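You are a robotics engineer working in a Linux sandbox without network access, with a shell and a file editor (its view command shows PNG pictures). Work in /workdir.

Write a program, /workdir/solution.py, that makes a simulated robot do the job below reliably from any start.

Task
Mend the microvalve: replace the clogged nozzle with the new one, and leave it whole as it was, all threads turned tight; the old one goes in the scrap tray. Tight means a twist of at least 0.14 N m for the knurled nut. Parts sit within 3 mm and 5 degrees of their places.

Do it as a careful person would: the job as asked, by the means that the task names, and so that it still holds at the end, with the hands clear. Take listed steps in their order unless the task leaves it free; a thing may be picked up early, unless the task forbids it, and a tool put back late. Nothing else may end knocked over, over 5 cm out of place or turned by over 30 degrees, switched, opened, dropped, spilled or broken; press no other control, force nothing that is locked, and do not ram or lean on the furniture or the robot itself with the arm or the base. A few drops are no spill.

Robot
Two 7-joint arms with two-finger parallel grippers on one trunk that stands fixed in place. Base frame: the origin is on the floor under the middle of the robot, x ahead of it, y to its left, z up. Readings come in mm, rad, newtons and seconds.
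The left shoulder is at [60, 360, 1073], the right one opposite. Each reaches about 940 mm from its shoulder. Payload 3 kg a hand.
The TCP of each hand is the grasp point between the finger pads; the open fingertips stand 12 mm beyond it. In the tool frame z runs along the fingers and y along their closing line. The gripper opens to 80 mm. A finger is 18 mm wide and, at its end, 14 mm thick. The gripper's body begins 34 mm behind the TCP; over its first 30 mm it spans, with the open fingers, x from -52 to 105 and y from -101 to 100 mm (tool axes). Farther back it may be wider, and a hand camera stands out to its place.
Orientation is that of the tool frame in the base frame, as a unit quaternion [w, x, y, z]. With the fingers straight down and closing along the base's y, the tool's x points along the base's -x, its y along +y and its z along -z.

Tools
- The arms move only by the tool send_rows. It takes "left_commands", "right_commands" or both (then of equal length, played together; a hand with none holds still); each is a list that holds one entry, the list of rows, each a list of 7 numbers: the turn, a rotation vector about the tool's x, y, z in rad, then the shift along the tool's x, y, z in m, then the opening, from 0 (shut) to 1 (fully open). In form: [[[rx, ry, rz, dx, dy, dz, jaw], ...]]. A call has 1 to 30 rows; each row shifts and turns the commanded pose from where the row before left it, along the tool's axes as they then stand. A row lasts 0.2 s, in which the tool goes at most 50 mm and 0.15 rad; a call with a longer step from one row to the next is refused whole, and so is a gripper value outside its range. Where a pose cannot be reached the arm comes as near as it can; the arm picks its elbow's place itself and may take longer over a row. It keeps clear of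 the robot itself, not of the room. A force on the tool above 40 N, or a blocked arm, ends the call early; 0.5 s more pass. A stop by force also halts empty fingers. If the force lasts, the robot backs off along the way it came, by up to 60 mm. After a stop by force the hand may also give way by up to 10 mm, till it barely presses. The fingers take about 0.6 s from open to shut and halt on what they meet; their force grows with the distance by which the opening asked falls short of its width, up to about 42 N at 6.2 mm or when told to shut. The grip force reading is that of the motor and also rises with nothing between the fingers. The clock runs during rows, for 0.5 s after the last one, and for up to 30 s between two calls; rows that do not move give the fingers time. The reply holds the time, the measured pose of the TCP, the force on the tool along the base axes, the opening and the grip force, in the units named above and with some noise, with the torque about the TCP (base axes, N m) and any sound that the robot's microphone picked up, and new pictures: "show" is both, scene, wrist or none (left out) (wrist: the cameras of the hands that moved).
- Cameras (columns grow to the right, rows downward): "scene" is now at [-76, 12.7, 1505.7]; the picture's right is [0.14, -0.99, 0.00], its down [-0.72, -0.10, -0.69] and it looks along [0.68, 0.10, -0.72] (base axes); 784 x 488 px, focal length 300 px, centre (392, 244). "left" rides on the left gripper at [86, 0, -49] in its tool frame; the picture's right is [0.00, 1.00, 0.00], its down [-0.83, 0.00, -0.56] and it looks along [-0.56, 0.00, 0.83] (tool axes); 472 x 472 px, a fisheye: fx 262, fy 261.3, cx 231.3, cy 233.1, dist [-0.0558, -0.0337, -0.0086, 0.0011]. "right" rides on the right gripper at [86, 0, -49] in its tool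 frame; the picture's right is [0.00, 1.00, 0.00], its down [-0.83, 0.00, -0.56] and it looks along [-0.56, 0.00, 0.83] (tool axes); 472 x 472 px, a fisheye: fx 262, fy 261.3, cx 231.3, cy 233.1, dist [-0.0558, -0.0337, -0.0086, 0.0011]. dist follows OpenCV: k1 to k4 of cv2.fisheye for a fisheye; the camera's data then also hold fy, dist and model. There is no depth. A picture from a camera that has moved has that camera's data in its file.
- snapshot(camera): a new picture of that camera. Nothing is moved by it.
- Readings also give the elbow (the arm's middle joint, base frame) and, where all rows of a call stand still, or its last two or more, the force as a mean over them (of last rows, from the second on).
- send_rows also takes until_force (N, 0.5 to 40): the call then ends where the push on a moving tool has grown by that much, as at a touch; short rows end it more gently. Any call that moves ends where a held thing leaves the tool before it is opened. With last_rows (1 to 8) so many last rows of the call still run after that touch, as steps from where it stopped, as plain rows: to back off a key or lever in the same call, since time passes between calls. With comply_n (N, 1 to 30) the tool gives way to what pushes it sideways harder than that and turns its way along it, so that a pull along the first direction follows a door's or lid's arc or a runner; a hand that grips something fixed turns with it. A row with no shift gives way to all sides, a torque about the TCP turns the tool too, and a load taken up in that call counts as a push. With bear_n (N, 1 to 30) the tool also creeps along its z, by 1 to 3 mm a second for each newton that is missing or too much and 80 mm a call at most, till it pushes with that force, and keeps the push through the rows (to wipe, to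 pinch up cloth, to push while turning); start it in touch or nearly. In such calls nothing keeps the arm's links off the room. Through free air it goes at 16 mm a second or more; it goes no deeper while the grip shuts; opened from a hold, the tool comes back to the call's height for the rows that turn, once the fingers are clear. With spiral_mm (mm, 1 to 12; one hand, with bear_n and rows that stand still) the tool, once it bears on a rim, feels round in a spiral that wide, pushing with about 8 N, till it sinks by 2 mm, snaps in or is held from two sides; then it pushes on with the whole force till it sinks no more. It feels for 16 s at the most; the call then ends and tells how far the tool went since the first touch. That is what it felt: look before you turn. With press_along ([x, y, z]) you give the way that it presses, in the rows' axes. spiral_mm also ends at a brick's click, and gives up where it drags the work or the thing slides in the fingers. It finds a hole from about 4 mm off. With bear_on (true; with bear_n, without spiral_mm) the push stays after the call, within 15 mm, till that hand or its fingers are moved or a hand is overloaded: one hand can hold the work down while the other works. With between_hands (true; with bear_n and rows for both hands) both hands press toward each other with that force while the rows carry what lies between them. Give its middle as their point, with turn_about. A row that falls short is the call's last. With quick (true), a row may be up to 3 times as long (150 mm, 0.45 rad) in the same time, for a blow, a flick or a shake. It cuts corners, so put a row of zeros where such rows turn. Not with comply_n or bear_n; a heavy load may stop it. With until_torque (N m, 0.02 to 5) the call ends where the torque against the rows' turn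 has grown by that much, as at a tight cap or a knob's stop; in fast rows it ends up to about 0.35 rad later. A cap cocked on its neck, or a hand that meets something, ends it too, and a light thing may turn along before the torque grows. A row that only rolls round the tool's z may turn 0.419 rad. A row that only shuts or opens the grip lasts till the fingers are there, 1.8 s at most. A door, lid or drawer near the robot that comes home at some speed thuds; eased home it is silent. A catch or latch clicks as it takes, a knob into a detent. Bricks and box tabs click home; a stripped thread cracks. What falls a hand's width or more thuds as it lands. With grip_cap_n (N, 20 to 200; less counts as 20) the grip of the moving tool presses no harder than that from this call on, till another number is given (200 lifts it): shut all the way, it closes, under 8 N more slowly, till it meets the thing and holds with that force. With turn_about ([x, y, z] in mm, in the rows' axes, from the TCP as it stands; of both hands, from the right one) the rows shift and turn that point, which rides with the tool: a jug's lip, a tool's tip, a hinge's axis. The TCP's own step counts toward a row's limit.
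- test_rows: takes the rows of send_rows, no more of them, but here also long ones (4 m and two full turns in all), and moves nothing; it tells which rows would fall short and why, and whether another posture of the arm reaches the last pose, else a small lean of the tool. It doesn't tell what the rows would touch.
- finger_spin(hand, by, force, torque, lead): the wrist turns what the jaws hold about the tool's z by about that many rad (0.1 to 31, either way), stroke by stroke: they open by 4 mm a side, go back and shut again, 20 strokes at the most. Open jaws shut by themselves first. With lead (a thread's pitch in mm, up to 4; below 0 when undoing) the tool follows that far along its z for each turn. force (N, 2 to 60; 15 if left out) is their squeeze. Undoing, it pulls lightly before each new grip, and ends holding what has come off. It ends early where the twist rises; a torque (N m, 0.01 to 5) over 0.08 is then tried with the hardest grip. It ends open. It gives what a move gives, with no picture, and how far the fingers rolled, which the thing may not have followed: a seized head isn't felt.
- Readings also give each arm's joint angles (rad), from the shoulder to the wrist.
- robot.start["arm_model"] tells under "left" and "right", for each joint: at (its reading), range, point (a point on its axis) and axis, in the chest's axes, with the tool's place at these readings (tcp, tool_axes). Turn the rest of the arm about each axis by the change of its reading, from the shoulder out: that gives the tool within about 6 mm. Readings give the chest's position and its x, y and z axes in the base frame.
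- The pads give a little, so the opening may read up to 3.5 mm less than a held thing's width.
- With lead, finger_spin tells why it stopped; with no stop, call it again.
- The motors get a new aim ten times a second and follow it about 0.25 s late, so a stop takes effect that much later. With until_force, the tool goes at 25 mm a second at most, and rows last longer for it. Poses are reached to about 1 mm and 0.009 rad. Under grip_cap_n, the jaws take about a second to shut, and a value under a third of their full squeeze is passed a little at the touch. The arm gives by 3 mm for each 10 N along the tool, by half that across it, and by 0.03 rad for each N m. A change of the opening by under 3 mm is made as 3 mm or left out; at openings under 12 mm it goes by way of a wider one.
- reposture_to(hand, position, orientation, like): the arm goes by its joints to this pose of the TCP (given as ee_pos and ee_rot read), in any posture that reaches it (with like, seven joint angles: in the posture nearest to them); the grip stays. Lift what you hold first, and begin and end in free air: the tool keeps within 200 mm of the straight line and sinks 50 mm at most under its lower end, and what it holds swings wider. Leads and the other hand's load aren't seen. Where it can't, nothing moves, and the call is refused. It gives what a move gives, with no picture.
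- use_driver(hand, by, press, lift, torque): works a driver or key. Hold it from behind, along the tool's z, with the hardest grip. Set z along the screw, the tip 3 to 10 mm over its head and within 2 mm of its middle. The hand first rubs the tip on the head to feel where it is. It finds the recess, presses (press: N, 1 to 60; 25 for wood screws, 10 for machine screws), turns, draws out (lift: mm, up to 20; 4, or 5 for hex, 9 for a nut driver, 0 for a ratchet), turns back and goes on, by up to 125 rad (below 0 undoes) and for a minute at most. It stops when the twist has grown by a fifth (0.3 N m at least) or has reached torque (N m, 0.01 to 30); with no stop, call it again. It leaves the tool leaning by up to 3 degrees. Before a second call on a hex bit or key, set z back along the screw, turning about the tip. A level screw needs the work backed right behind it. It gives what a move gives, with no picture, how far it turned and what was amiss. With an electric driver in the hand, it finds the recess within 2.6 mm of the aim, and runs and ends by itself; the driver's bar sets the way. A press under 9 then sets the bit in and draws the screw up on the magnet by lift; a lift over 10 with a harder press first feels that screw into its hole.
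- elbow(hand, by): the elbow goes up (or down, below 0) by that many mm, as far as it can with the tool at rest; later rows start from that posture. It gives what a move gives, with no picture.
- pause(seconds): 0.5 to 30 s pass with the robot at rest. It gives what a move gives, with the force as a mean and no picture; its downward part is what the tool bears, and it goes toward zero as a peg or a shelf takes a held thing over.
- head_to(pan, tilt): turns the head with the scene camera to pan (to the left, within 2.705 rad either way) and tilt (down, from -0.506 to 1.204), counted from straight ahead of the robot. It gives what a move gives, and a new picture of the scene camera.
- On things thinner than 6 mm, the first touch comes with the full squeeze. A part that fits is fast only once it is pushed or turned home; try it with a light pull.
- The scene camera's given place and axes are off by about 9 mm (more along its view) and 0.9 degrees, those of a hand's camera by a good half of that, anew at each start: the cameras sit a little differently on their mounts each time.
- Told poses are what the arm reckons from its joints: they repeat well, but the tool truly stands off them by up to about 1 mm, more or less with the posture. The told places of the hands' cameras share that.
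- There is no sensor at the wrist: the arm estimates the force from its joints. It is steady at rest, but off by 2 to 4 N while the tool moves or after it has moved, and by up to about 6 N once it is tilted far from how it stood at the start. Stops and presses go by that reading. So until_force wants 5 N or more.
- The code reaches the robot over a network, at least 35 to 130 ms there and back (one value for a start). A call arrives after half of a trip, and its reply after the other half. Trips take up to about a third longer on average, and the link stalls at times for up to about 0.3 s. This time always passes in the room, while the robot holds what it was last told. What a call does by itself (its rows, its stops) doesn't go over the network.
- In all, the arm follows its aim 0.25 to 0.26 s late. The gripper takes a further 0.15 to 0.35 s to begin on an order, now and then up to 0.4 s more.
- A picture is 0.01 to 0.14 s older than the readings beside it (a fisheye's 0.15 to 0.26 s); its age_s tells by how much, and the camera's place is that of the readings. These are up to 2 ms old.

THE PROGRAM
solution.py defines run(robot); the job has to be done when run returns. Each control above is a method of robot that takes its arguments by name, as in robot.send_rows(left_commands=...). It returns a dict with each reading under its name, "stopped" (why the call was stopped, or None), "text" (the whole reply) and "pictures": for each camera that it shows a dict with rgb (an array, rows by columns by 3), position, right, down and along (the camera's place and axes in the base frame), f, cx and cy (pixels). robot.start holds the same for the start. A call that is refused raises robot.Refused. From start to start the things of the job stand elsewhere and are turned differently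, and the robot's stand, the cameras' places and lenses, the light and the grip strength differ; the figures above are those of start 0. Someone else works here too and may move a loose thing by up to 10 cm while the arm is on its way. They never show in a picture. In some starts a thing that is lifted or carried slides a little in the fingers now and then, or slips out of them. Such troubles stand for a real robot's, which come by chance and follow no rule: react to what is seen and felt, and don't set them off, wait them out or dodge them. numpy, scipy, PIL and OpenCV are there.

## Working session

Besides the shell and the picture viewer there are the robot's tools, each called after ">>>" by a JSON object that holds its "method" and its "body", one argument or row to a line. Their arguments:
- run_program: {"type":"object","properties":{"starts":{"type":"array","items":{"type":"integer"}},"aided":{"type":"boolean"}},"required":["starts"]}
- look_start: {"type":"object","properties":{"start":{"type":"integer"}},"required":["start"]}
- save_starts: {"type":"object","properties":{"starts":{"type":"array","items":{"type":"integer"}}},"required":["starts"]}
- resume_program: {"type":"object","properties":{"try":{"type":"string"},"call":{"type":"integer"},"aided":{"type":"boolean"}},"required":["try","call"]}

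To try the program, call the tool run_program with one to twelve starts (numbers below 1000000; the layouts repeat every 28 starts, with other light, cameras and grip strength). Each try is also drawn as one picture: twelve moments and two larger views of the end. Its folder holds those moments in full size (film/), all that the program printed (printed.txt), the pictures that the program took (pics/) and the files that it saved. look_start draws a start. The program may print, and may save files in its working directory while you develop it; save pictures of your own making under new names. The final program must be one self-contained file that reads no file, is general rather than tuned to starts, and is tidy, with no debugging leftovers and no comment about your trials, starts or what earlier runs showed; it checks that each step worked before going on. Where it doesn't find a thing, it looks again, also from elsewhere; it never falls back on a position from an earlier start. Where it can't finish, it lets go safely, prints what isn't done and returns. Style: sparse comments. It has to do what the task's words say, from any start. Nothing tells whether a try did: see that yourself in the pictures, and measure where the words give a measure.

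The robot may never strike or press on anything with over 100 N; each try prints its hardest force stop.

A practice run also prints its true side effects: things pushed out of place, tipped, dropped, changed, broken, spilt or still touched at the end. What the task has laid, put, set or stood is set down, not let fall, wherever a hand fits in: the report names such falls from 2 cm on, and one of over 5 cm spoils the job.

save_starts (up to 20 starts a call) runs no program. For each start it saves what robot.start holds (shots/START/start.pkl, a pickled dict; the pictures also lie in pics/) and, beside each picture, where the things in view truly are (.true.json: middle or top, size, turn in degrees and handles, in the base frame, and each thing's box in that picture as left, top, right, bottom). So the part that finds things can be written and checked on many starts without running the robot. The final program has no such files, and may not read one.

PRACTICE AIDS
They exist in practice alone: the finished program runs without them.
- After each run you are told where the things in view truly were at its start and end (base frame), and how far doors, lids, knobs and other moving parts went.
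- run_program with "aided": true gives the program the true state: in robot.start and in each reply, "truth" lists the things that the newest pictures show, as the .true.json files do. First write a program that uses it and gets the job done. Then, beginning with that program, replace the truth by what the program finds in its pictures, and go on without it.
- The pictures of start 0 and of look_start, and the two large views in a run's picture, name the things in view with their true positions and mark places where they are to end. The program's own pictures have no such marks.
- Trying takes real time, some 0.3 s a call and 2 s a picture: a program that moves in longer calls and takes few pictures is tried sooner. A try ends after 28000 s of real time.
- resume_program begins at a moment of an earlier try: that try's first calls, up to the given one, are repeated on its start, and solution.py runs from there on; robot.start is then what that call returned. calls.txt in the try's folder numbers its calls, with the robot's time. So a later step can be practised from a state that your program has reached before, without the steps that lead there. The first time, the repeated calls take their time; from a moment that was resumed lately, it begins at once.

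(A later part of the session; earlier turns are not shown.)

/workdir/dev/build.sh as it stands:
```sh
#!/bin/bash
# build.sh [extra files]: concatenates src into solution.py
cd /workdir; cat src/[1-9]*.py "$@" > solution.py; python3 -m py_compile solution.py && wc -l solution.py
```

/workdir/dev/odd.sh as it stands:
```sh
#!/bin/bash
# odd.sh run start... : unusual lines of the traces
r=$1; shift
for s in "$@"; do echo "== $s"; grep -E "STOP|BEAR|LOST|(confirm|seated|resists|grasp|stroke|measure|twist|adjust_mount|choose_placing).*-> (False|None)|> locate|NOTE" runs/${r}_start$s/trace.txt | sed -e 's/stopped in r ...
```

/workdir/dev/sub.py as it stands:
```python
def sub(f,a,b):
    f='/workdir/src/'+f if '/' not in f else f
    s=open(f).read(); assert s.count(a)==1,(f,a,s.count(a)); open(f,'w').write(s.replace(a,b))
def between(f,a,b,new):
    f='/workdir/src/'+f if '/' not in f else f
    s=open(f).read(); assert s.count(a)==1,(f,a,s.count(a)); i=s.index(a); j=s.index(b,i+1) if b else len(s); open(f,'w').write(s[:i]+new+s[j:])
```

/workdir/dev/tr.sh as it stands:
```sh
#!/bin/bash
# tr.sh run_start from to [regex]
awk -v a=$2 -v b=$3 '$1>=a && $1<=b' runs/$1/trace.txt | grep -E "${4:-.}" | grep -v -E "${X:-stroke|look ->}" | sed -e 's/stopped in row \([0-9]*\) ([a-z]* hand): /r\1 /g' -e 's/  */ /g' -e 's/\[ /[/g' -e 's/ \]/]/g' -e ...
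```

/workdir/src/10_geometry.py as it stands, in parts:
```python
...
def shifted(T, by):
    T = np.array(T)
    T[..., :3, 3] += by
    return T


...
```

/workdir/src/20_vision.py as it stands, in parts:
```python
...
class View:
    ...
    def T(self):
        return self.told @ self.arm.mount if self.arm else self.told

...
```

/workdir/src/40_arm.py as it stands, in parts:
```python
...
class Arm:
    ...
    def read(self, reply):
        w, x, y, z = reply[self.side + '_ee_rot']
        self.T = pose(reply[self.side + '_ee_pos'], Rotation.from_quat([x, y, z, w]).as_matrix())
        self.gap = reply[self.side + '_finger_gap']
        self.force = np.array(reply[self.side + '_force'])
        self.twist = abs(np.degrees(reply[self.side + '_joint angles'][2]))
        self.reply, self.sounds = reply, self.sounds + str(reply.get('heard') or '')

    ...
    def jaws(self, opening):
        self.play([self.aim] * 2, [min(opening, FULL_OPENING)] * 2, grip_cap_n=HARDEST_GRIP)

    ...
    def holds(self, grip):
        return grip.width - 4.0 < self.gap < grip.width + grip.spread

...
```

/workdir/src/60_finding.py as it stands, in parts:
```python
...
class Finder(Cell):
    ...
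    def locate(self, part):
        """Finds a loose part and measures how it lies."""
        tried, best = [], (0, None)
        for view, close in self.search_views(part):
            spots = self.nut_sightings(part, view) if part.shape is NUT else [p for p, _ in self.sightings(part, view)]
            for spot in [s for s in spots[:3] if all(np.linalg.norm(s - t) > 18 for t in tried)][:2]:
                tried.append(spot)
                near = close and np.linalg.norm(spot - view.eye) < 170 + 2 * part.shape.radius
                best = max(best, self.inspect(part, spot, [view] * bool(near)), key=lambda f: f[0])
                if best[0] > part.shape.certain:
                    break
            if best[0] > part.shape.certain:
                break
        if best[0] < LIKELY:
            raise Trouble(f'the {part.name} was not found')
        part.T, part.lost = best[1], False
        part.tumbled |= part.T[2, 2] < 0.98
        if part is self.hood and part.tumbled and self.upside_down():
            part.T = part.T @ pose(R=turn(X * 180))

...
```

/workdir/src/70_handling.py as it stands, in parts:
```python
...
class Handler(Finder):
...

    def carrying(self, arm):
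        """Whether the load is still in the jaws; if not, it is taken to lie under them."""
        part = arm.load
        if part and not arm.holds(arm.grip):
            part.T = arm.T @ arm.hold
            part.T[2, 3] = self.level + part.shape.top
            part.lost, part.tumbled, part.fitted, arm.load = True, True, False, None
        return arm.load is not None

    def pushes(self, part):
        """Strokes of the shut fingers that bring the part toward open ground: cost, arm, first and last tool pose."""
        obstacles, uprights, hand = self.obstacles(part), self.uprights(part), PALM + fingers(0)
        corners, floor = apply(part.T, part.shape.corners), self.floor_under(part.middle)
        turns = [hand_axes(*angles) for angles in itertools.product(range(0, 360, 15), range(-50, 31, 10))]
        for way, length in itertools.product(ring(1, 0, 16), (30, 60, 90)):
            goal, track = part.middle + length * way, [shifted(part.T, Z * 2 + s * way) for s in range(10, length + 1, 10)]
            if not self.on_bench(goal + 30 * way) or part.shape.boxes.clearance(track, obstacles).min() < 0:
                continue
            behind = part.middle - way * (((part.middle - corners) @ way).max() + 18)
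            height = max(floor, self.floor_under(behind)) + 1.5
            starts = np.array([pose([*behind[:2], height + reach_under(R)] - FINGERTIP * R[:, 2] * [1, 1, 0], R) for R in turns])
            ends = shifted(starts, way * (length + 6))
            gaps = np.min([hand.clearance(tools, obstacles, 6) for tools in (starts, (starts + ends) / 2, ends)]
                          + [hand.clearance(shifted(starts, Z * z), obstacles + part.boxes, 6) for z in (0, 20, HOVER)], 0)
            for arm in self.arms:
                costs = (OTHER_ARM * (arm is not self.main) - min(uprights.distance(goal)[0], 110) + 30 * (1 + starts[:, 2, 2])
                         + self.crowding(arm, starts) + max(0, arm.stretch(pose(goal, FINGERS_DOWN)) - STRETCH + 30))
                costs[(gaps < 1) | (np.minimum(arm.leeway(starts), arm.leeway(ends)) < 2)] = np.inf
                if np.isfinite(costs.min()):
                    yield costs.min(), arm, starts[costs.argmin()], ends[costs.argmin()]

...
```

```bash
cd /workdir && cat > e.py <<'EOF'
exec(open('dev/sub.py').read())
between('70_handling.py','    def carrying(self','    def pushes','''    def carrying(self, arm):
        """Whether the load is still in the jaws, be it by a thinner place; if not, it is taken to lie under them."""
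        part = arm.load
        if part and not arm.holds(arm.grip):
            arm.jaws(0.0)
            arm.grip, arm.hold = next(filter(arm.holds, part.shape.grips), None), shifted(arm.hold, Z * 8)
            if arm.grip is None:
                part.T = arm.T @ arm.hold
                part.T[2, 3] = self.level + part.shape.top
                part.lost, part.tumbled, part.fitted, arm.load = True, True, False, None
        return arm.load is not None

''')
sub('60_finding.py',"if all(np.linalg.norm(s - t) > 18 for t in tried)][:2]","if sum(np.linalg.norm(s - t) < 18 for t in tried) < 2][:2]")
EOF
python3 e.py; grep -n "arm.grip\b" src/*.py | cut -c1-150
```

```text
src/70_handling.py:116:        return arm.grip is arm.load.shape.grips[0] and arm.gap < arm.grip.width + 0.7
src/70_handling.py:141:        arm.load, arm.grip, arm.hold = part, grasp.grip, inv(arm.T) @ tool @ grasp.hold
src/70_handling.py:161:        if part and not arm.holds(arm.grip):
src/70_handling.py:163:            arm.grip, arm.hold = next(filter(arm.holds, part.shape.grips), None), shifted(arm.hold, Z * 8)
src/70_handling.py:164:            if arm.grip is None:
src/70_handling.py:308:        arm.jaws(max(arm.gap, arm.grip.width) + (8 if part.fitted else 14))
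src/80_job.py:92:            arm.load, arm.grip, arm.hold = nut, grip, NUT.hold
```

```bash
cd /workdir && dev/build.sh dev/trace.py
```

```text
1912 solution.py
```

>>> {"method": "run_program", "body": {
  "starts": [133,218,301,302,303,304,305,306,307,308,309,310],
  "aided": true
}}

```text
start 133: the program ran to its end; ended at 1084 s after 494 calls; force stops 0; side effects: none; picture: runs/033_start133/film.png
truly, at the start (base frame, mm): nozzle middle [679.0, 73.0, 730.0], turned -119.0 degrees; nozzle hood middle [766.0, 45.0, 802.0], turned -45.0 degrees; scrap top [830.0, -150.0, 724.0], turned -29.0 degrees; scrap tray middle [830.0, -150.0, 731.0], turned -29.0 degrees
truly, at the end (base frame, mm): heater plate middle [765.0, 45.0, 800.0], turned -46.0 degrees; nozzle hood middle [766.0, 45.0, 802.0], turned -46.0 degrees; knurled nut middle [745.0, 66.0, 812.0], turned 159.0 degrees; clogged nozzle middle [832.0, -150.0, 738.0], turned 29.0 degrees; scrap top [830.0, -150.0, 724.0], turned -29.0 degrees
real 834 s, 49 pictures

start 218: the program ran to its end; ended at 838 s after 354 calls; force stops 0; side effects: none; picture: runs/033_start218/film.png
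truly, at the start (base frame, mm): nozzle middle [608.0, -40.0, 734.0], turned 6.0 degrees; nozzle hood middle [523.0, 40.0, 802.0], turned -90.0 degrees; scrap top [435.0, -155.0, 724.0], turned -124.0 degrees; scrap tray middle [435.0, -155.0, 731.0], turned -124.0 degrees; leaflet middle [769.0, -2.0, 853.0], turned -91.0 degrees
truly, at the end (base frame, mm): nozzle middle [523.0, 40.0, 800.0], turned 29.0 degrees; nozzle hood middle [523.0, 40.0, 802.0], turned -90.0 degrees; clogged nozzle middle [435.0, -154.0, 738.0], turned -105.0 degrees; scrap top [435.0, -155.0, 724.0], turned -124.0 degrees
real 665 s, 32 pictures

start 301: the program ran to its end; ended at 1131 s after 489 calls; force stops 0; side effects: none; picture: runs/033_start301/film.png
truly, at the start (base frame, mm): nozzle middle [679.0, 73.0, 730.0], turned -119.0 degrees; nozzle hood middle [766.0, 45.0, 802.0], turned -45.0 degrees; scrap top [830.0, -150.0, 724.0], turned -29.0 degrees
truly, at the end (base frame, mm): heater plate middle [767.0, 45.0, 800.0], turned -45.0 degrees; nozzle hood middle [766.0, 45.0, 802.0], turned -45.0 degrees; knurled nut middle [745.0, 66.0, 812.0], turned -179.0 degrees; clogged nozzle middle [811.0, -140.0, 738.0], turned -61.0 degrees; scrap top [830.0, -150.0, 724.0], turned -29.0 degrees
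real 865 s, 47 pictures

start 302: the program ran to its end; ended at 824 s after 338 calls; force stops 0; side effects: none; picture: runs/033_start302/film.png
truly, at the start (base frame, mm): nozzle middle [608.0, -40.0, 734.0], turned 6.0 degrees; nozzle hood middle [523.0, 40.0, 802.0], turned -90.0 degrees; scrap top [435.0, -155.0, 724.0], turned -124.0 degrees; leaflet middle [769.0, -2.0, 853.0], turned -91.0 degrees; scrap tray middle [435.0, -155.0, 731.0], turned -124.0 degrees
truly, at the end (base frame, mm): nozzle middle [523.0, 40.0, 800.0], turned 29.0 degrees; nozzle hood middle [523.0, 40.0, 802.0], turned -90.0 degrees; clogged nozzle middle [434.0, -155.0, 738.0], turned -105.0 degrees; scrap top [435.0, -155.0, 724.0], turned -124.0 degrees
real 659 s, 28 pictures

start 303: the program ran to its end; ended at 855 s after 361 calls; force stops 0; side effects: none; picture: runs/033_start303/film.png
truly, at the start (base frame, mm): nozzle middle [799.0, 54.0, 734.0], turned -45.0 degrees; nozzle hood middle [624.0, 45.0, 802.0], turned -45.0 degrees; scrap top [548.0, -108.0, 724.0], turned -47.0 degrees; scrap tray middle [548.0, -108.0, 731.0], turned -47.0 degrees; leaflet middle [882.0, 217.0, 853.0], turned -57.0 degrees
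truly, at the end (base frame, mm): nozzle hood middle [624.0, 45.0, 802.0], turned -45.0 degrees; clogged nozzle middle [549.0, -110.0, 738.0], turned -60.0 degrees; scrap top [548.0, -108.0, 724.0], turned -47.0 degrees
real 685 s, 30 pictures

start 304: the program ran to its end; ended at 848 s after 354 calls; force stops 0; side effects: none; picture: runs/033_start304/film.png
truly, at the start (base frame, mm): nozzle middle [645.0, 30.0, 734.0], turned -106.0 degrees; nozzle hood middle [523.0, 40.0, 802.0], turned -90.0 degrees; scrap top [392.0, -115.0, 724.0], turned -29.0 degrees; leaflet middle [798.0, 89.0, 853.0], turned -90.0 degrees; scrap tray middle [392.0, -115.0, 731.0], turned -29.0 degrees
truly, at the end (base frame, mm): nozzle middle [523.0, 40.0, 800.0], turned -90.0 degrees; nozzle hood middle [523.0, 40.0, 802.0], turned -90.0 degrees; clogged nozzle middle [392.0, -115.0, 738.0], turned -90.0 degrees; scrap top [392.0, -115.0, 724.0], turned -29.0 degrees
real 654 s, 30 pictures

start 305: the program ran to its end; ended at 942 s after 426 calls; force stops 0; side effects: none; picture: runs/033_start305/film.png
truly, at the start (base frame, mm): nozzle middle [558.0, -23.0, 734.0], turned -75.0 degrees; nozzle hood middle [589.0, 80.0, 802.0], turned -45.0 degrees; scrap top [634.0, -91.0, 724.0], turned 41.0 degrees; scrap tray middle [634.0, -91.0, 731.0], turned 41.0 degrees; leaflet middle [780.0, 230.0, 853.0], turned -36.0 degrees
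truly, at the end (base frame, mm): nozzle hood middle [589.0, 80.0, 802.0], turned -45.0 degrees; clogged nozzle middle [635.0, -92.0, 738.0], turned -60.0 degrees; scrap top [634.0, -91.0, 724.0], turned 41.0 degrees
real 765 s, 40 pictures

start 306: the program ran to its end; ended at 860 s after 356 calls; force stops 0; side effects: none; picture: runs/033_start306/film.png
truly, at the start (base frame, mm): nozzle middle [667.0, 114.0, 742.0], turned 29.0 degrees; nozzle hood middle [695.0, 45.0, 802.0], turned -45.0 degrees; scrap top [598.0, -37.0, 724.0], turned -39.0 degrees; scrap tray middle [598.0, -37.0, 731.0], turned -39.0 degrees; leaflet middle [864.0, 248.0, 853.0], turned -65.0 degrees
truly, at the end (base frame, mm): nozzle middle [695.0, 45.0, 800.0], turned 75.0 degrees; nozzle hood middle [695.0, 45.0, 802.0], turned -45.0 degrees; clogged nozzle middle [599.0, -38.0, 738.0], turned -45.0 degrees; scrap top [598.0, -37.0, 724.0], turned -39.0 degrees
real 726 s, 30 pictures

start 307: the program ran to its end; ended at 770 s after 786 calls; force stops 0; side effects: none; picture: runs/033_start307/film.png
truly, at the start (base frame, mm): nozzle middle [863.0, -112.0, 734.0], turned 50.0 degrees; nozzle hood middle [660.0, 80.0, 802.0], turned -45.0 degrees; scrap top [688.0, -80.0, 724.0], turned 102.0 degrees; scrap tray middle [688.0, -80.0, 731.0], turned 102.0 degrees; leaflet middle [881.0, 245.0, 853.0], turned -41.0 degrees
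truly, at the end (base frame, mm): nozzle middle [660.0, 80.0, 800.0], turned 75.0 degrees; heater plate middle [659.0, 80.0, 800.0], turned -45.0 degrees; nozzle hood middle [547.0, -19.0, 744.0], turned -60.0 degrees; knurled nut middle [462.0, 37.0, 727.0], turned 93.0 degrees; knurled nut middle [405.0, 96.0, 727.0], turned -139.0 degrees; clogged nozzle middle [690.0, -81.0, 738.0], turned -60.0 degrees; scrap top [688.0, -80.0, 724.0], turned 102.0 degrees; scrap tray middle [688.0, -80.0, 731.0], turned 102.0 degrees
Stopped: the nut was not found. Not done: screw a nut on tight, screw a nut on tight, snap the hood on, check the scrap tray
real 675 s, 53 pictures

start 308: the program ran to its end; ended at 893 s after 391 calls; force stops 0; side effects: none; picture: runs/033_start308/film.png
truly, at the start (base frame, mm): nozzle middle [753.0, 30.0, 734.0], turned -81.0 degrees; nozzle hood middle [624.0, 186.0, 802.0], turned -45.0 degrees; scrap top [639.0, 12.0, 724.0], turned 57.0 degrees; scrap tray middle [639.0, 12.0, 731.0], turned 57.0 degrees
truly, at the end (base frame, mm): nozzle hood middle [624.0, 186.0, 802.0], turned -44.0 degrees; clogged nozzle middle [639.0, 12.0, 738.0], turned -60.0 degrees; scrap top [639.0, 12.0, 724.0], turned 57.0 degrees
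real 709 s, 35 pictures

start 309: the program ran to its end; ended at 858 s after 363 calls; force stops 0; side effects: none; picture: runs/033_start309/film.png
truly, at the start (base frame, mm): nozzle middle [580.0, -13.0, 728.0], turned 165.0 degrees; nozzle hood middle [660.0, 9.0, 802.0], turned -45.0 degrees; scrap top [656.0, -159.0, 724.0], turned 111.0 degrees; leaflet middle [736.0, 216.0, 853.0], turned -45.0 degrees; scrap tray middle [656.0, -159.0, 731.0], turned 111.0 degrees
truly, at the end (base frame, mm): nozzle middle [660.0, 9.0, 800.0], turned -104.0 degrees; nozzle hood middle [660.0, 9.0, 802.0], turned -45.0 degrees; clogged nozzle middle [658.0, -160.0, 738.0], turned -60.0 degrees; scrap top [656.0, -159.0, 724.0], turned 111.0 degrees
truly, parts that move: door lever turns from 0 (shut) to 40 (open) degrees: -0 at the start, -0 to -0 on the way, -0 at the end
real 714 s, 30 pictures

start 310: the program ran to its end; ended at 1006 s after 455 calls; force stops 0; side effects: none; picture: runs/033_start310/film.png
truly, at the start (base frame, mm): nozzle middle [671.0, 99.0, 728.0], turned -103.0 degrees; nozzle hood middle [624.0, 45.0, 802.0], turned -45.0 degrees; scrap top [593.0, -126.0, 724.0], turned -8.0 degrees; scrap tray middle [593.0, -126.0, 731.0], turned -8.0 degrees
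truly, at the end (base frame, mm): nozzle middle [624.0, 45.0, 800.0], turned -45.0 degrees; nozzle hood middle [624.0, 45.0, 802.0], turned -45.0 degrees; clogged nozzle middle [595.0, -127.0, 738.0], turned -60.0 degrees; scrap top [593.0, -126.0, 724.0], turned -8.0 degrees; door lever middle [573.0, 801.0, 1021.0], turned to -0.0 degrees (shut 0.0, open 40.0)
truly, parts that move: door lever turns from 0 (shut) to 40 (open) degrees: -0 at the start, -0 to -0 on the way, -0 at the end
real 782 s, 41 pictures
```

```bash
cd /workdir; grep -n "unreachable" runs/033_start307/trace.txt | sed 's/  */ /g' | awk '{print $2}' | uniq -c | head -5; N=60 W=150 X="stroke|unreachable" dev/tr.sh 033_start307 380 560; N=8 dev/odd.sh 033 133 301 305 308
```

```text
      3 585
     27 591
      3 613
      6 614
      3 624
 383 look -> v13 <[-10.4 -148.2 99.1] h90 p-0>
 387 look -> v14 <[-12.5 -150.4 98.9] h-165 p-0>
 395 look -> v15 <[-8.1 -150.6 98.6] h-15 p0>
 406 look -> v16 <[-10. -132. 96.1] h-90 p15>
 406 adjust_mount -> True mount [0.1 2.2 -2.1] [-0.11, -0.1, 0.03] hood [546.5 -17.5 742.9] err[-0.5 1.5 -1.1] dyaw-0 tt0
 410 look -> v17 <[262.6 -48.6 90.4] h-105 p-0>
 416 look -> v18 <[278.2 7.2 71.9] h75 p15>
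 416 measure new nozzle (v17,v18) [279.3 9.8 11.6] -> (0.9,<[278.2 8.3 14.5] y-24 t0@-24>) m0.89 err[-0.3 0.8 0.4] dyaw1 tt0
 416 choose_grasp -> (116.2,R,<[278.8 9.6 16.2] h66 p25> open31 grip17 hold[2.1 0. 0.9]) 
 420 confirm new nozzle v19 -> True <[277.6 8. 14.5] y-25 t0@-25> err[-0.9 1. 0.4] dyaw0 tt0
 426 feel <[278.2 9.4 16.2] h65 p25> 7 -> False <[278.2 9.4 16.2] h65 p25> j15 gap31.4 
 429 grasp grip17 -> True <[278.3 9.3 16.4] h65 p25> j15 gap16.3 
 431 > put_aside R
 431 choose_grasp -> (0.5,L,<[-250. -170. 14.5] h0 p-0> open31 grip17 hold[0. 0. 0.]) 
 431 > set_down R <[-250.7 -168.7 16.4] h120 p25>
 440 feel <[-250.7 -168.7 8.4] h120 p25> 6 -> True <[-251.8 -169.9 16.4] h120 p25> j3 gap16.3 r8 the force on the to 
 443 > locate new nozzle
 443 > withdraw R
 455 untwist -> None NOTE twist 0
 463 look -> v20 <[-237.7 -175.3 73.7] h-15 p0>
 468 look -> v21 <[-250. -157.3 70.4] h90 p-0>
 468 measure new nozzle (v20,v21) [-250.6 -170.3 11.6] -> (0.9,<[-248.7 -170.4 14.5] y148 t0@148>) m0.87 err[0.7 -0.1 0.4] dyaw-2 tt0
 468 choose_grasp -> (0.5,L,<[-248.7 -170.4 14.5] h-2 p-0> open31 grip17 hold[0. 0. 0.]) 
 472 confirm new nozzle v22 -> True <[-248.6 -170.2 14.5] y150 t0@150> err[1. 0. 0.4] dyaw-0 tt0
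 476 feel <[-248.6 -170.2 14.5] h-0 p-0> 7 -> False <[-248.4 -171.3 14.5] h-1 p0> j4 gap31.4 
 478 grasp grip17 -> True <[-248.5 -170.8 14.7] h-1 p0> j4 gap16.3 
 484 check_hold L -> None v23 hold [0.9 0. -0.1] tilt -1.0 err[0.4 -0.6 0.1] dyaw-0 tt0
 484 > insert L
 488 feel <[0.6 -0.5 77.4] h-30 p1> 6 -> True <[0.7 -0.9 80.9] h-30 p1> j27 gap16.3 r4 F 
 491 confirm new nozzle v24 -> True <[0.5 -0.2 80.5] y-2 t0@0> err[0.3 -0.9 0.4] dyaw-2 tt0
 491 seated new nozzle -> True 
 491 > put_on heater plate
 491 choose_grasp -> (0.3,L,<[90.3 -189.5 14.] h-15 p-0> open38 grip24 hold[0. 0. 9.5]) 
 495 confirm heater plate v25 -> True <[90.8 -189.5 4.5] y-15 t0@82> err[0.3 -0.6 0.4] dyaw-0 tt0
 500 feel <[90.8 -189.5 14.] h-15 p-0> 7 -> False <[90.7 -189.8 13.6] h-15 p0> j22 gap38.4 
 503 grasp grip24 -> True <[90.7 -189.3 13.8] h-15 p-0> j22 gap23.4 
 508 check_hold L -> None v26 hold [-0.1 0. 9.] tilt 0.6 err[0.8 -0. 0.5] dyaw0 tt0
 508 > insert L
 514 feel <[0.2 0.3 86.5] h0 p-1> 6 -> True <[0.1 -0.2 91.1] h0 p-1> j22 gap23.4 r8 F 
 517 confirm heater plate v27 -> True <[-0.4 -0.1 80.5] y0 t0@0> err[0.7 -0.2 0.4] dyaw0 tt0
 517 seated heater plate -> True 
 517 > put_on nut
 517 choose_grasp -> (0.2,L,<[-189.8 -170.4 15.5] h-30 p-0> open34 grip20 hold[0. 0. 8.5]) 
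 521 confirm nut v28 -> True <[-189.1 -169.7 7.] y45 t0@-18> err[0.4 -0.7 -0.1] dyaw-27 tt0
 524 feel <[-189.1 -169.7 15.5] h-30 p-0> 7 -> False <[-188.5 -169.4 15.7] h-30 p-0> j16 gap35.5 
 527 grasp grip20 -> True <[-188.6 -169.4 15.6] h-30 p-0> j16 gap19.8 
 530 STOP <[-179.5 -162.9 129.8] h-29 p0> j39 gap0.0 r4 the held thing left 
 531 > locate nut
 534 look -> v29 <[-168.3 -168.7 65.5] h-30 p0>
 539 look -> v30 <[-187.5 -146.3 66.6] h-105 p0>
 539 measure nut (v29,v30) [-184. -133.2 7.] -> (0,None) m0.00
 547 look -> v31 <[-187. -120.4 65.3] h105 p0>
 547 measure nut (v29,v30,v31) [-184. -133.2 7.] -> (0.6,<[-183.4 -133.2 7.] h-135 p-0>) m0.55 err[0.2 0.1 -0.1] dyaw21 tt180
 547 choose_grasp -> (153.4,L,<[-182.7 -136.1 16.2] h-75 p-50> open27 grip20 hold[-5.1 -0. 8.2]) 
 556 confirm nut v32 -> True <[-182.9 -134.1 7.] h-135 p-0> err[-0. -0.9 -0.1] dyaw21 tt180
 560 feel <[-182.1 -137. 16.2] h-75 p-50> 7 -> False <[-182. -137.1 16.] h-75 p-50> j0 gap26.9 
== 133
 4 untwist -> None NOTE twist 1
 9 untwist -> None NOTE twist 1
 396 > locate clogged nozzle
 408 untwist -> None NOTE twist 1
 431 untwist -> None NOTE twist 1
 454 confirm scrap tray v19 -> False <[186.8 -90.4 11. ] y16 t0@-164> err[ 2.1 -2.5 -0.1] dyaw0 truetilt0
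 454 > locate scrap tray
 480 > locate clogged nozzle
== 301
 5 untwist -> None NOTE twist 1
 10 untwist -> None NOTE twist 0
 432 > locate clogged nozzle
 445 untwist -> None NOTE twist 1
 469 untwist -> None NOTE twist 0
 502 > locate clogged nozzle
 510 > locate new nozzle
 522 untwist -> None NOTE twist 1
== 305
 4 untwist -> None NOTE twist 1
 10 untwist -> None NOTE twist 1
 359 > locate new nozzle
 764 STOP <[ -60.1 -126.2 151.9] h-10 p-0> j45 gap0.0 f[ 0.5 -0.3 0. ] r6 the held thing left thud
 766 > locate hood
 794 NOTE unreachable L <[ -46.2 -145.7 45.3] y-15 t110@-15>
 794 NOTE unreachable L <[ -46.2 -145.7 45.3] y-15 t110@-15>
 794 NOTE unreachable L <[ -46.2 -145.7 45.3] y-15 t110@-15>
== 308
 4 untwist -> None NOTE twist 0
 9 untwist -> None NOTE twist 1
 359 > locate new nozzle
 774 > locate hood
 808 > locate hood
 860 BEAR <[ 1.5 0.7 92.8] h0 p-0> j4 gap33.8 f[-4.1 -0.6 14.4] 'the left tool went since the first touch: [0.2, 0.0, -0.5]']
 892 untwist -> None NOTE twist 1
```

```bash
cd /workdir && N=70 X="stroke" dev/tr.sh 033_start307 525 640
```

```text
 527 grasp grip20 -> True <[-188.6 -169.4 15.6] h-30 p-0> j16 gap19.8 
 530 STOP <[-179.5 -162.9 129.8] h-29 p0> j39 gap0.0 r4 the held thing left 
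 531 > locate nut
 534 look -> v29 <[-168.3 -168.7 65.5] h-30 p0>
 539 look -> v30 <[-187.5 -146.3 66.6] h-105 p0>
 539 measure nut (v29,v30) [-184. -133.2 7.] -> (0,None) m0.00
 547 look -> v31 <[-187. -120.4 65.3] h105 p0>
 547 measure nut (v29,v30,v31) [-184. -133.2 7.] -> (0.6,<[-183.4 -133.2 7.] h-135 p-0>) m0.55 err[0.2 0.1 -0.1] dyaw21 tt180
 547 choose_grasp -> (153.4,L,<[-182.7 -136.1 16.2] h-75 p-50> open27 grip20 hold[-5.1 -0. 8.2]) 
 556 confirm nut v32 -> True <[-182.9 -134.1 7.] h-135 p-0> err[-0. -0.9 -0.1] dyaw21 tt180
 560 feel <[-182.1 -137. 16.2] h-75 p-50> 7 -> False <[-182. -137.1 16.] h-75 p-50> j0 gap26.9 
 563 grasp grip20 -> True <[-181.9 -137.1 16.1] h-75 p-50> j0 gap19.8 
 564 > put_aside L
 564 choose_grasp -> (60.2,L,<[-183.9 -173.5 16.4] h-30 p-50> open34 grip20 hold[-0.3 -0. 9.4]) 
 564 choose_grasp -> (66.3,L,<[-208.2 -176.8 16.4] h-75 p-50> open34 grip20 hold[-0.3 -0. 9.4]) 
 564 choose_grasp -> (74.3,L,<[94.3 -181.6 16.7] h-120 p15> open36 grip20 hold[-7.5 -0. 8.7]) 
 564 choose_grasp -> (63.9,L,<[-174.8 -198.2 16.2] h60 p20> open34 grip20 hold[-6.9 -0. 8.9]) 
 564 choose_grasp -> (78.1,L,<[-274.4 -170.5 16.2] h-0 p20> open36 grip20 hold[-2.2 -0. 7.2]) 
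 564 choose_grasp -> (66.3,L,<[-208.2 -176.8 16.4] h-75 p-50> open34 grip20 hold[-0.3 -0. 9.4]) 
 564 choose_grasp -> (91.9,L,<[-145.9 -148.2 18.1] h30 p-40> open29 grip20 hold[-1.6 -0. 9.]) 
 564 choose_grasp -> (74.3,L,<[94.3 -181.6 16.7] h-120 p15> open36 grip20 hold[-7.5 -0. 8.7]) 
 564 choose_grasp -> (60.2,L,<[-263.9 -153.5 16.4] h-30 p-50> open34 grip20 hold[-0.3 -0. 9.4]) 
 564 choose_grasp -> (63.9,L,<[-174.8 -198.2 16.2] h60 p20> open34 grip20 hold[-6.9 -0. 8.9]) 
 564 > set_down L <[-196.9 -166. 17.] h-30 p25>
 578 feel <[-196.9 -166. 9.] h-30 p25> 6 -> True <[-196.3 -166. 17.9] h-30 p25> j35 gap19.8 r8 F 
 582 > locate nut
 585 look -> v33 <[-181.3 -179.3 68.5] h-45 p0>
 585 NOTE unreachable L <[-200.6 -145.9 65.8] h75 p-0>
 585 NOTE unreachable L <[-200.6 -145.9 65.8] h75 p-0>
 585 NOTE unreachable L <[-200.6 -145.9 65.8] h75 p-0>
 591 look -> v34 <[-216. -161.9 65.5] h-165 p-0>
 591 measure nut (v33,v34) [-204. -158.8 7.] -> (0,None) m0.00
 591 NOTE unreachable L <[-200.6 -145.9 65.8] h75 p-0>
 591 NOTE unreachable L <[-200.6 -145.9 65.8] h75 p-0>
 591 NOTE unreachable L <[-200.6 -145.9 65.8] h75 p-0>
 591 NOTE unreachable L <[-204. -145.5 65.8] h90 p-0>
 591 NOTE unreachable L <[-204. -145.5 65.8] h90 p-0>
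 591 NOTE unreachable L <[-204. -145.5 65.8] h90 p-0>
 591 NOTE unreachable L <[-197.3 -147.2 65.8] h60 p-0>
 591 NOTE unreachable L <[-197.3 -147.2 65.8] h60 p-0>
 591 NOTE unreachable L <[-197.3 -147.2 65.8] h60 p-0>
 591 NOTE unreachable L <[-207.4 -145.9 65.8] h105 p-0>
 591 NOTE unreachable L <[-207.4 -145.9 65.8] h105 p-0>
 591 NOTE unreachable L <[-207.4 -145.9 65.8] h105 p-0>
 591 NOTE unreachable L <[-194.6 -149.4 65.8] h45 p-0>
 591 NOTE unreachable L <[-194.6 -149.4 65.8] h45 p-0>
 591 NOTE unreachable L <[-194.6 -149.4 65.8] h45 p-0>
 591 NOTE unreachable L <[-206.3 -167.5 98.9] h75 p-0>
 591 NOTE unreachable L <[-206.3 -167.5 98.9] h75 p-0>
 591 NOTE unreachable L <[-206.3 -167.5 98.9] h75 p-0>
 591 NOTE unreachable L <[-204. -167.8 98.9] h90 p-0>
 591 NOTE unreachable L <[-204. -167.8 98.9] h90 p-0>
 591 NOTE unreachable L <[-204. -167.8 98.9] h90 p-0>
 591 NOTE unreachable L <[-208.5 -166.6 98.9] h60 p-0>
 591 NOTE unreachable L <[-208.5 -166.6 98.9] h60 p-0>
 591 NOTE unreachable L <[-208.5 -166.6 98.9] h60 p-0>
 591 NOTE unreachable L <[-201.7 -167.5 98.9] h105 p-0>
 591 NOTE unreachable L <[-201.7 -167.5 98.9] h105 p-0>
 591 NOTE unreachable L <[-201.7 -167.5 98.9] h105 p-0>
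 600 look -> v35 <[-205.4 -160.2 67.7] h30 p15>
 600 measure nut (v33,v34,v35) [-204. -158.8 7.] -> (0.6,<[-203.6 -158.6 7.] y33 t0@0>) m0.63 err[0. -0.6 -0.1] dyaw-23 tt0
 600 choose_grasp -> (0.2,L,<[-203.6 -158.6 15.5] h-27 p-0> open34 grip20 hold[0. 0. 8.5]) 
 605 confirm nut v36 -> True <[-204. -158.6 7.] y33 t0@0> err[-0.2 -0.3 -0.1] dyaw-23 tt0
 609 feel <[-204. -158.6 15.5] h-27 p-0> 7 -> False <[-204.3 -158.2 15.7] h-27 p-0> j30 gap34.6 
 612 grasp grip20 -> True <[-204.2 -158.3 15.8] h-27 p-0> j30 gap19.8 
 613 NOTE unreachable L <[29.7 0. 130.8] h-0 p-0>
 613 NOTE unreachable L <[29.7 0. 130.8] h-0 p-0>
 613 NOTE unreachable L <[29.7 0. 130.8] h-0 p-0>
 614 > put_aside L
 614 NOTE unreachable L <[-190.3 -169.8 15.8] h-30 p-0>
```

```bash
cd /workdir && wc -l src/*.py && cat src/40_arm.py
```

```text
  158 src/10_geometry.py
  167 src/20_vision.py
  141 src/30_things.py
  162 src/40_arm.py
  117 src/50_cell.py
  437 src/60_finding.py
  354 src/70_handling.py
  288 src/80_job.py
 1824 total


# ---------------------------------------------------------------- arms

WRIST_BACK, WRIST_ASIDE, WRIST_BULK, STRETCH, TRUNK = 207.0, 88.0, 150.0, 716.0, 280.0
ROLL_RANGE = (-209.0, 119.0)
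REST_JOINTS = [-0.28, -0.87, 0.0, 2.68, 0.0, 1.33, -0.28]  # rad
HARDEST_GRIP = 200.0
CAMERA = np.array([86.0, 0.0, -49.0])


def fingers(gap):
    spans = []
    for s in (-1, 1):
        g = s * gap / 2
        spans += [(-9, 9, g, g + s * 14, -8, 12), (-10.5, 10.5, g, g + s * 21, -21, -8),
                  (-10.5, 10.5, g, g + s * 27, -34, -21)]
    return Boxes.spanning(*spans)


PALM = Boxes.spanning((-22, 22, -101, 101, -50, -34), (-32, 32, -101, 101, -112, -50), (-52, -30, -19, 19, -82, -44),
                      (72, 84, -16, 16, -82, -55), (84, 106, -16, 16, -82, -48), (28, 80, -6, 6, -97, -65),
                      (-45, 45, -92, 45, -155, -107), (-48, 48, -48, 48, -260, -155))
HAND_CORNERS = (PALM + fingers(20)).corners()


def reach_under(T):
    """How far the hand reaches under its TCP."""
    return -(T[..., 2, :3] @ HAND_CORNERS.T).min(-1)


class Arm:
    def __init__(self, robot, side):
        self.robot, self.side, self.sign = robot, side, 1 if side == 'left' else -1
        chest = pose(robot.start['chest position'], np.transpose(robot.start['chest axes']))
        self.shoulder = apply(chest, robot.start['arm_model'][side]['point'][0])
        self.mount, self.calibrated = np.eye(4), False
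        self.load = self.hold = self.grip = None
        self.sounds, self.stopped_at = '', []
        self.read(robot.start)
        self.aim, self.opening = self.T, FULL_OPENING

    def read(self, reply):
        w, x, y, z = reply[self.side + '_ee_rot']
        self.T = pose(reply[self.side + '_ee_pos'], Rotation.from_quat([x, y, z, w]).as_matrix())
        self.gap = reply[self.side + '_finger_gap']
        self.force = np.array(reply[self.side + '_force'])
        self.twist = abs(np.degrees(reply[self.side + '_joint angles'][2]))
        self.reply, self.sounds = reply, self.sounds + str(reply.get('heard') or '')

    def wrist_middle(self, T):
        z = T[..., :3, 2]
        back = T[..., :3, 3] - WRIST_BACK * z
        return back + WRIST_ASIDE * unit(np.cross(np.cross(z, self.shoulder - back), z))

    def stretch(self, T):
        return np.linalg.norm(self.wrist_middle(T) - self.shoulder, axis=-1)

    def roll(self, T):
        """The last joint's angle at tool poses T."""
        x, y = np.moveaxis(np.einsum('...i,...ij->...j', self.wrist_middle(T) - T[..., :3, 3], T[..., :3, :2]), -1, 0)
        middle = np.mean(ROLL_RANGE)
        return middle + wrap(self.sign * np.degrees(np.arctan2(y, x)) - middle)

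    def leeway(self, T):
        """Least of the spare stretch, the spare roll and the wrist's room before the trunk."""
        roll, ahead = self.roll(T), T[..., 0, 3] - WRIST_BACK * T[..., 0, 2]
        spare_roll = np.minimum(roll - ROLL_RANGE[0], ROLL_RANGE[1] - roll) - 6
        return np.min([STRETCH - self.stretch(T), spare_roll, (ahead - TRUNK) / 3], 0)

    def lean_and_heading(self, T):
        lean = swing(-Z, T[:3, 2])
        heading = bearing(-(lean.T @ T[:3, 0]))
        near = bearing(T[:3, 3] - self.shoulder) + self.sign * self.roll(T)
        return Rotation.from_matrix(lean).as_rotvec(degrees=True), near + wrap(heading - near)

    def line(self, a, b, step=35.0):
        """Poses from a to b, turning the way round that the last joint allows."""
        (lean_a, head_a), (lean_b, head_b) = self.lean_and_heading(a), self.lean_and_heading(b)
        shift, lean, head = b[:3, 3] - a[:3, 3], lean_b - lean_a, head_b - head_a
        n = int(max(np.linalg.norm(shift) / step, np.hypot(np.linalg.norm(lean), head) / 7.5)) + 1
        return [pose(a[:3, 3] + t * shift, turn(lean_a + t * lean) @ turn(Z * (head_a + t * head)) @ FINGERS_DOWN)
                for t in np.arange(1, n + 1) / n]

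    def path(self, stops):
        poses = []
        for before, stop in zip([self.aim, *stops], stops):
            sinking = angle_between((stop - before)[:3, 3], -Z) < 20
            poses += self.line(before, stop, 20 if sinking else 35)
        return poses

    def rows(self, poses, openings):
        rows = []
        for before, after, opening in zip([self.aim, *poses], poses, openings):
            step = inv(before) @ after
            row = [*Rotation.from_matrix(step[:3, :3]).as_rotvec(), *step[:3, 3] / 1000, opening / FULL_OPENING]
            rows.append([float(v) for v in row])
        return {self.side + '_commands': [rows]}

    def reaches(self, stops):
        poses = self.path(stops)
        poses = poses[::-1 - len(poses) // 30][::-1]
        return 'every row is in reach' in self.robot.test_rows(**self.rows(poses, [self.opening] * len(poses)))['text']

    def play(self, poses, openings=None, **options):
        """Runs through the poses, one a row. False if the call was stopped."""
        openings = [self.opening] * len(poses) if openings is None else openings
        for i in range(0, len(poses), 30):
            self.read(self.robot.send_rows(**self.rows(poses[i:i + 30], openings[i:i + 30]), **options))
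            self.aim, self.opening = poses[i:i + 30][-1], openings[i:i + 30][-1]
            if self.reply['stopped'] or 'bear_n' in options:
                self.aim = self.T
            if self.reply['stopped']:
                return False
        return True

    def go(self, *stops, exact=False):
        """Moves through free air and comes to rest; with exact, corrects what is left of the error."""
        poses = self.path(stops)
        for _ in range(3 if exact else 1):
            if not self.play(poses + [stops[-1]] * 3):
                return False
            error = self.T[:3, 3] - self.aim[:3, 3]
            if np.linalg.norm(error) > 6:
                self.aim = self.T
                return False
            skew = Rotation.from_matrix(self.T[:3, :3] @ self.aim[:3, :3].T).as_rotvec(degrees=True)
            self.aim = nudged(self.aim, np.concatenate([0.7 * error, 0.4 * skew]))
            poses = self.line(self.aim, stops[-1])
            if np.linalg.norm(error) < 0.5:
                break
        return True

    def untwist(self):
        """At the rest pose: brings the elbow back into the plane of the arm."""
        x, y, z, w = Rotation.from_matrix(self.aim[:3, :3]).as_quat().tolist()
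        with suppress(self.robot.Refused):
            self.read(self.robot.reposture_to(hand=self.side, position=self.aim[:3, 3].tolist(),
                                              orientation=[w, x, y, z], like=REST_JOINTS))
            self.aim = self.T

    def feel(self, goal, force=6.0):
        """Creeps toward the goal. True if something stopped the hand."""
        return not self.play(self.line(self.aim, goal, 4.0), until_force=force)

    def jaws(self, opening):
        self.play([self.aim] * 2, [min(opening, FULL_OPENING)] * 2, grip_cap_n=HARDEST_GRIP)

    def grasp(self, grip):
        self.jaws(0.0)
        return self.holds(grip)

    def holds(self, grip):
        return grip.width - 4.0 < self.gap < grip.width + grip.spread

    def body(self):
        boxes = PALM + fingers(max(self.gap, self.opening))
        return boxes + self.load.shape.boxes.at(self.hold) if self.load else boxes

    def view(self):
        picture = self.robot.snapshot(camera=self.side)['pictures'][self.side]
        return View(picture, self, fingers(self.gap).at(self.T))
```

```bash
cd /workdir && N=90 X="stroke|choose_grasp" dev/tr.sh 033_start307 612 800 | awk '{k=$2 $3 $4 $5 $6 $7; if(k!=p) print; p=k}' | head -80; cat runs/033_start307/printed.txt | tail -5
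```

```text
 612 grasp grip20 -> True <[-204.2 -158.3 15.8] h-27 p-0> j30 gap19.8 
 613 NOTE unreachable L <[29.7 0. 130.8] h-0 p-0>
 614 > put_aside L
 614 NOTE unreachable L <[-190.3 -169.8 15.8] h-30 p-0>
 614 NOTE unreachable L <[89.7 -190.1 15.8] h15 p-0>
 614 > set_down L <[-190.1 -169.7 15.8] h-75 p-0>
 622 feel <[-190.1 -169.7 7.8] h-75 p-0> 6 -> True <[-189.8 -168.9 15.6] h-75 p-0> j21 gap19.8 r9 F 
 624 confirm nut v37 -> True <[-189.7 -168.5 7.] y-15 t0@18> err[-0.1 -0.5 -0.1] dyaw-23 tt0
 624 NOTE unreachable L <[-189.7 -168.5 15.5] h-15 p-0>
 627 confirm nut v38 -> True <[-189. -168.9 7.] y-15 t0@18> err[0.1 -1.2 -0.1] dyaw-23 tt0
 630 feel <[-189. -168.9 15.5] h-45 p-0> 7 -> False <[-188.4 -169.2 15.4] h-45 p-0> j27 gap34.9 
 633 grasp grip20 -> True <[-188.5 -169. 15.1] h-45 p-0> j27 gap19.8 
 635 NOTE unreachable L <[30.4 -0. 130.1] h-0 p-0>
 636 > put_aside L
 636 > set_down L <[-189.7 -170.3 15.1] h-45 p-0>
 641 feel <[-189.7 -170.3 7.1] h-45 p-0> 6 -> True <[-189.3 -170.4 15.1] h-45 p0> j26 gap19.8 r9 F 
 644 confirm nut v39 -> True <[-189.4 -169.9 7.] y-15 t0@-45> err[0. -0.7 -0.1] dyaw-21 tt0
 646 confirm nut v40 -> True <[-189.9 -169.8 7.] y-15 t0@-45> err[-0.2 -0.2 -0.1] dyaw-21 tt0
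 651 feel <[-189.9 -169.8 15.5] h-30 p-0> 7 -> False <[-190.7 -169.8 15.8] h-30 p-0> j30 gap34.9 
 654 grasp grip20 -> True <[-190.8 -169.7 15.8] h-30 p-0> j30 gap20.2 
 655 NOTE unreachable L <[29.2 0. 130.8] h-0 p-0>
 656 > put_aside L
 656 > set_down L <[-190.7 -169.6 15.8] h-30 p-0>
 662 feel <[-190.7 -169.6 7.8] h-30 p-0> 6 -> True <[-190.8 -169.9 15.8] h-30 p0> j27 gap20.2 r9 F 
 664 confirm nut v41 -> True <[-189.9 -169.7 7.] y-15 t0@-19> err[0.8 -0.2 -0.1] dyaw-22 tt0
 666 confirm nut v42 -> True <[-189.7 -170.3 7.] y-15 t0@-19> err[0.6 -0.7 -0.1] dyaw-22 tt0
 669 feel <[-189.7 -170.3 15.5] h-30 p-0> 7 -> False <[-189.3 -170.6 16.] h-30 p-0> j28 gap34.2 
 672 grasp grip20 -> True <[-189.4 -170.3 16.] h-30 p-0> j28 gap20.2 
 673 NOTE unreachable L <[30.3 0. 131.] h-0 p-0>
 674 > put_aside L
 674 > set_down L <[-189.7 -170.1 16.] h-30 p-0>
 680 feel <[-189.7 -170.1 8.] h-30 p-0> 6 -> True <[-189.4 -170.9 15.6] h-30 p-0> j31 gap20.2 r9 F 
 683 confirm nut v43 -> True <[-189.3 -170.7 7.] y-15 t0@71> err[0.6 -1.2 -0.1] dyaw-22 tt0
 685 confirm nut v44 -> True <[-189.8 -170.5 7.] y-15 t0@71> err[0.4 -0.7 -0.1] dyaw-22 tt0
 688 feel <[-189.8 -170.5 15.5] h-30 p-0> 7 -> False <[-190. -169.6 15.4] h-30 p0> j28 gap34.2 
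 690 grasp grip20 -> True <[-190. -170.3 15.5] h-30 p0> j28 gap20.5 
 692 NOTE unreachable L <[29.8 -0. 130.5] h-0 p-0>
 693 > put_aside L
 693 > set_down L <[-190.2 -169.9 15.5] h-30 p-0>
 698 feel <[-190.2 -169.9 7.5] h-30 p-0> 6 -> True <[-189.8 -169.9 15.4] h-30 p0> j30 gap20.2 r9 F 
 701 confirm nut v45 -> True <[-189.6 -169.3 7.] y-15 t0@98> err[0.4 -0.1 -0.1] dyaw-22 tt0
 703 confirm nut v46 -> True <[-189.6 -170. 7.] y-15 t0@98> err[-0.1 -0.6 -0.1] dyaw-22 tt0
 709 feel <[-189.6 -170. 15.5] h-30 p-0> 7 -> False <[-189.5 -170.1 15.4] h-30 p-0> j29 gap34.2 
 712 grasp grip20 -> True <[-189.5 -169.9 15.4] h-30 p-0> j29 gap20.5 
 713 NOTE unreachable L <[30. 0. 130.4] h-0 p-0>
 714 STOP <[-191.2 -169.8 68.7] h-30 p0> j23 gap0.0 r3 the held thing left 
 716 > locate nut
 716 NOTE unreachable L <[-179.7 -176.4 65.8] h-30 p-0>
 718 look -> v47 <[-182. -179.3 65.2] h-45 p0>
 723 look -> v48 <[-200.4 -178.7 66.4] h-135 p0>
 723 measure nut (v47,v48) [-191.1 -169.4 7.] -> (0,None) m0.00
 723 NOTE unreachable L <[-184.5 -157.9 65.8] h60 p-0>
 723 NOTE unreachable L <[-187.7 -156.6 65.8] h75 p-0>
 723 NOTE unreachable L <[-191.1 -156.1 65.8] h90 p-0>
 723 NOTE unreachable L <[-194.6 -156.6 65.8] h105 p-0>
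 723 NOTE unreachable L <[-181.7 -160. 65.8] h45 p-0>
 723 NOTE unreachable L <[-195.6 -177.3 98.9] h60 p-0>
 723 NOTE unreachable L <[-193.5 -178.2 98.9] h75 p-0>
Stopped: the nut was not found. Not done: screw a nut on tight, screw a nut on tight, snap the hood on, check the scrap tray
real 675 s, 53 pictures
```

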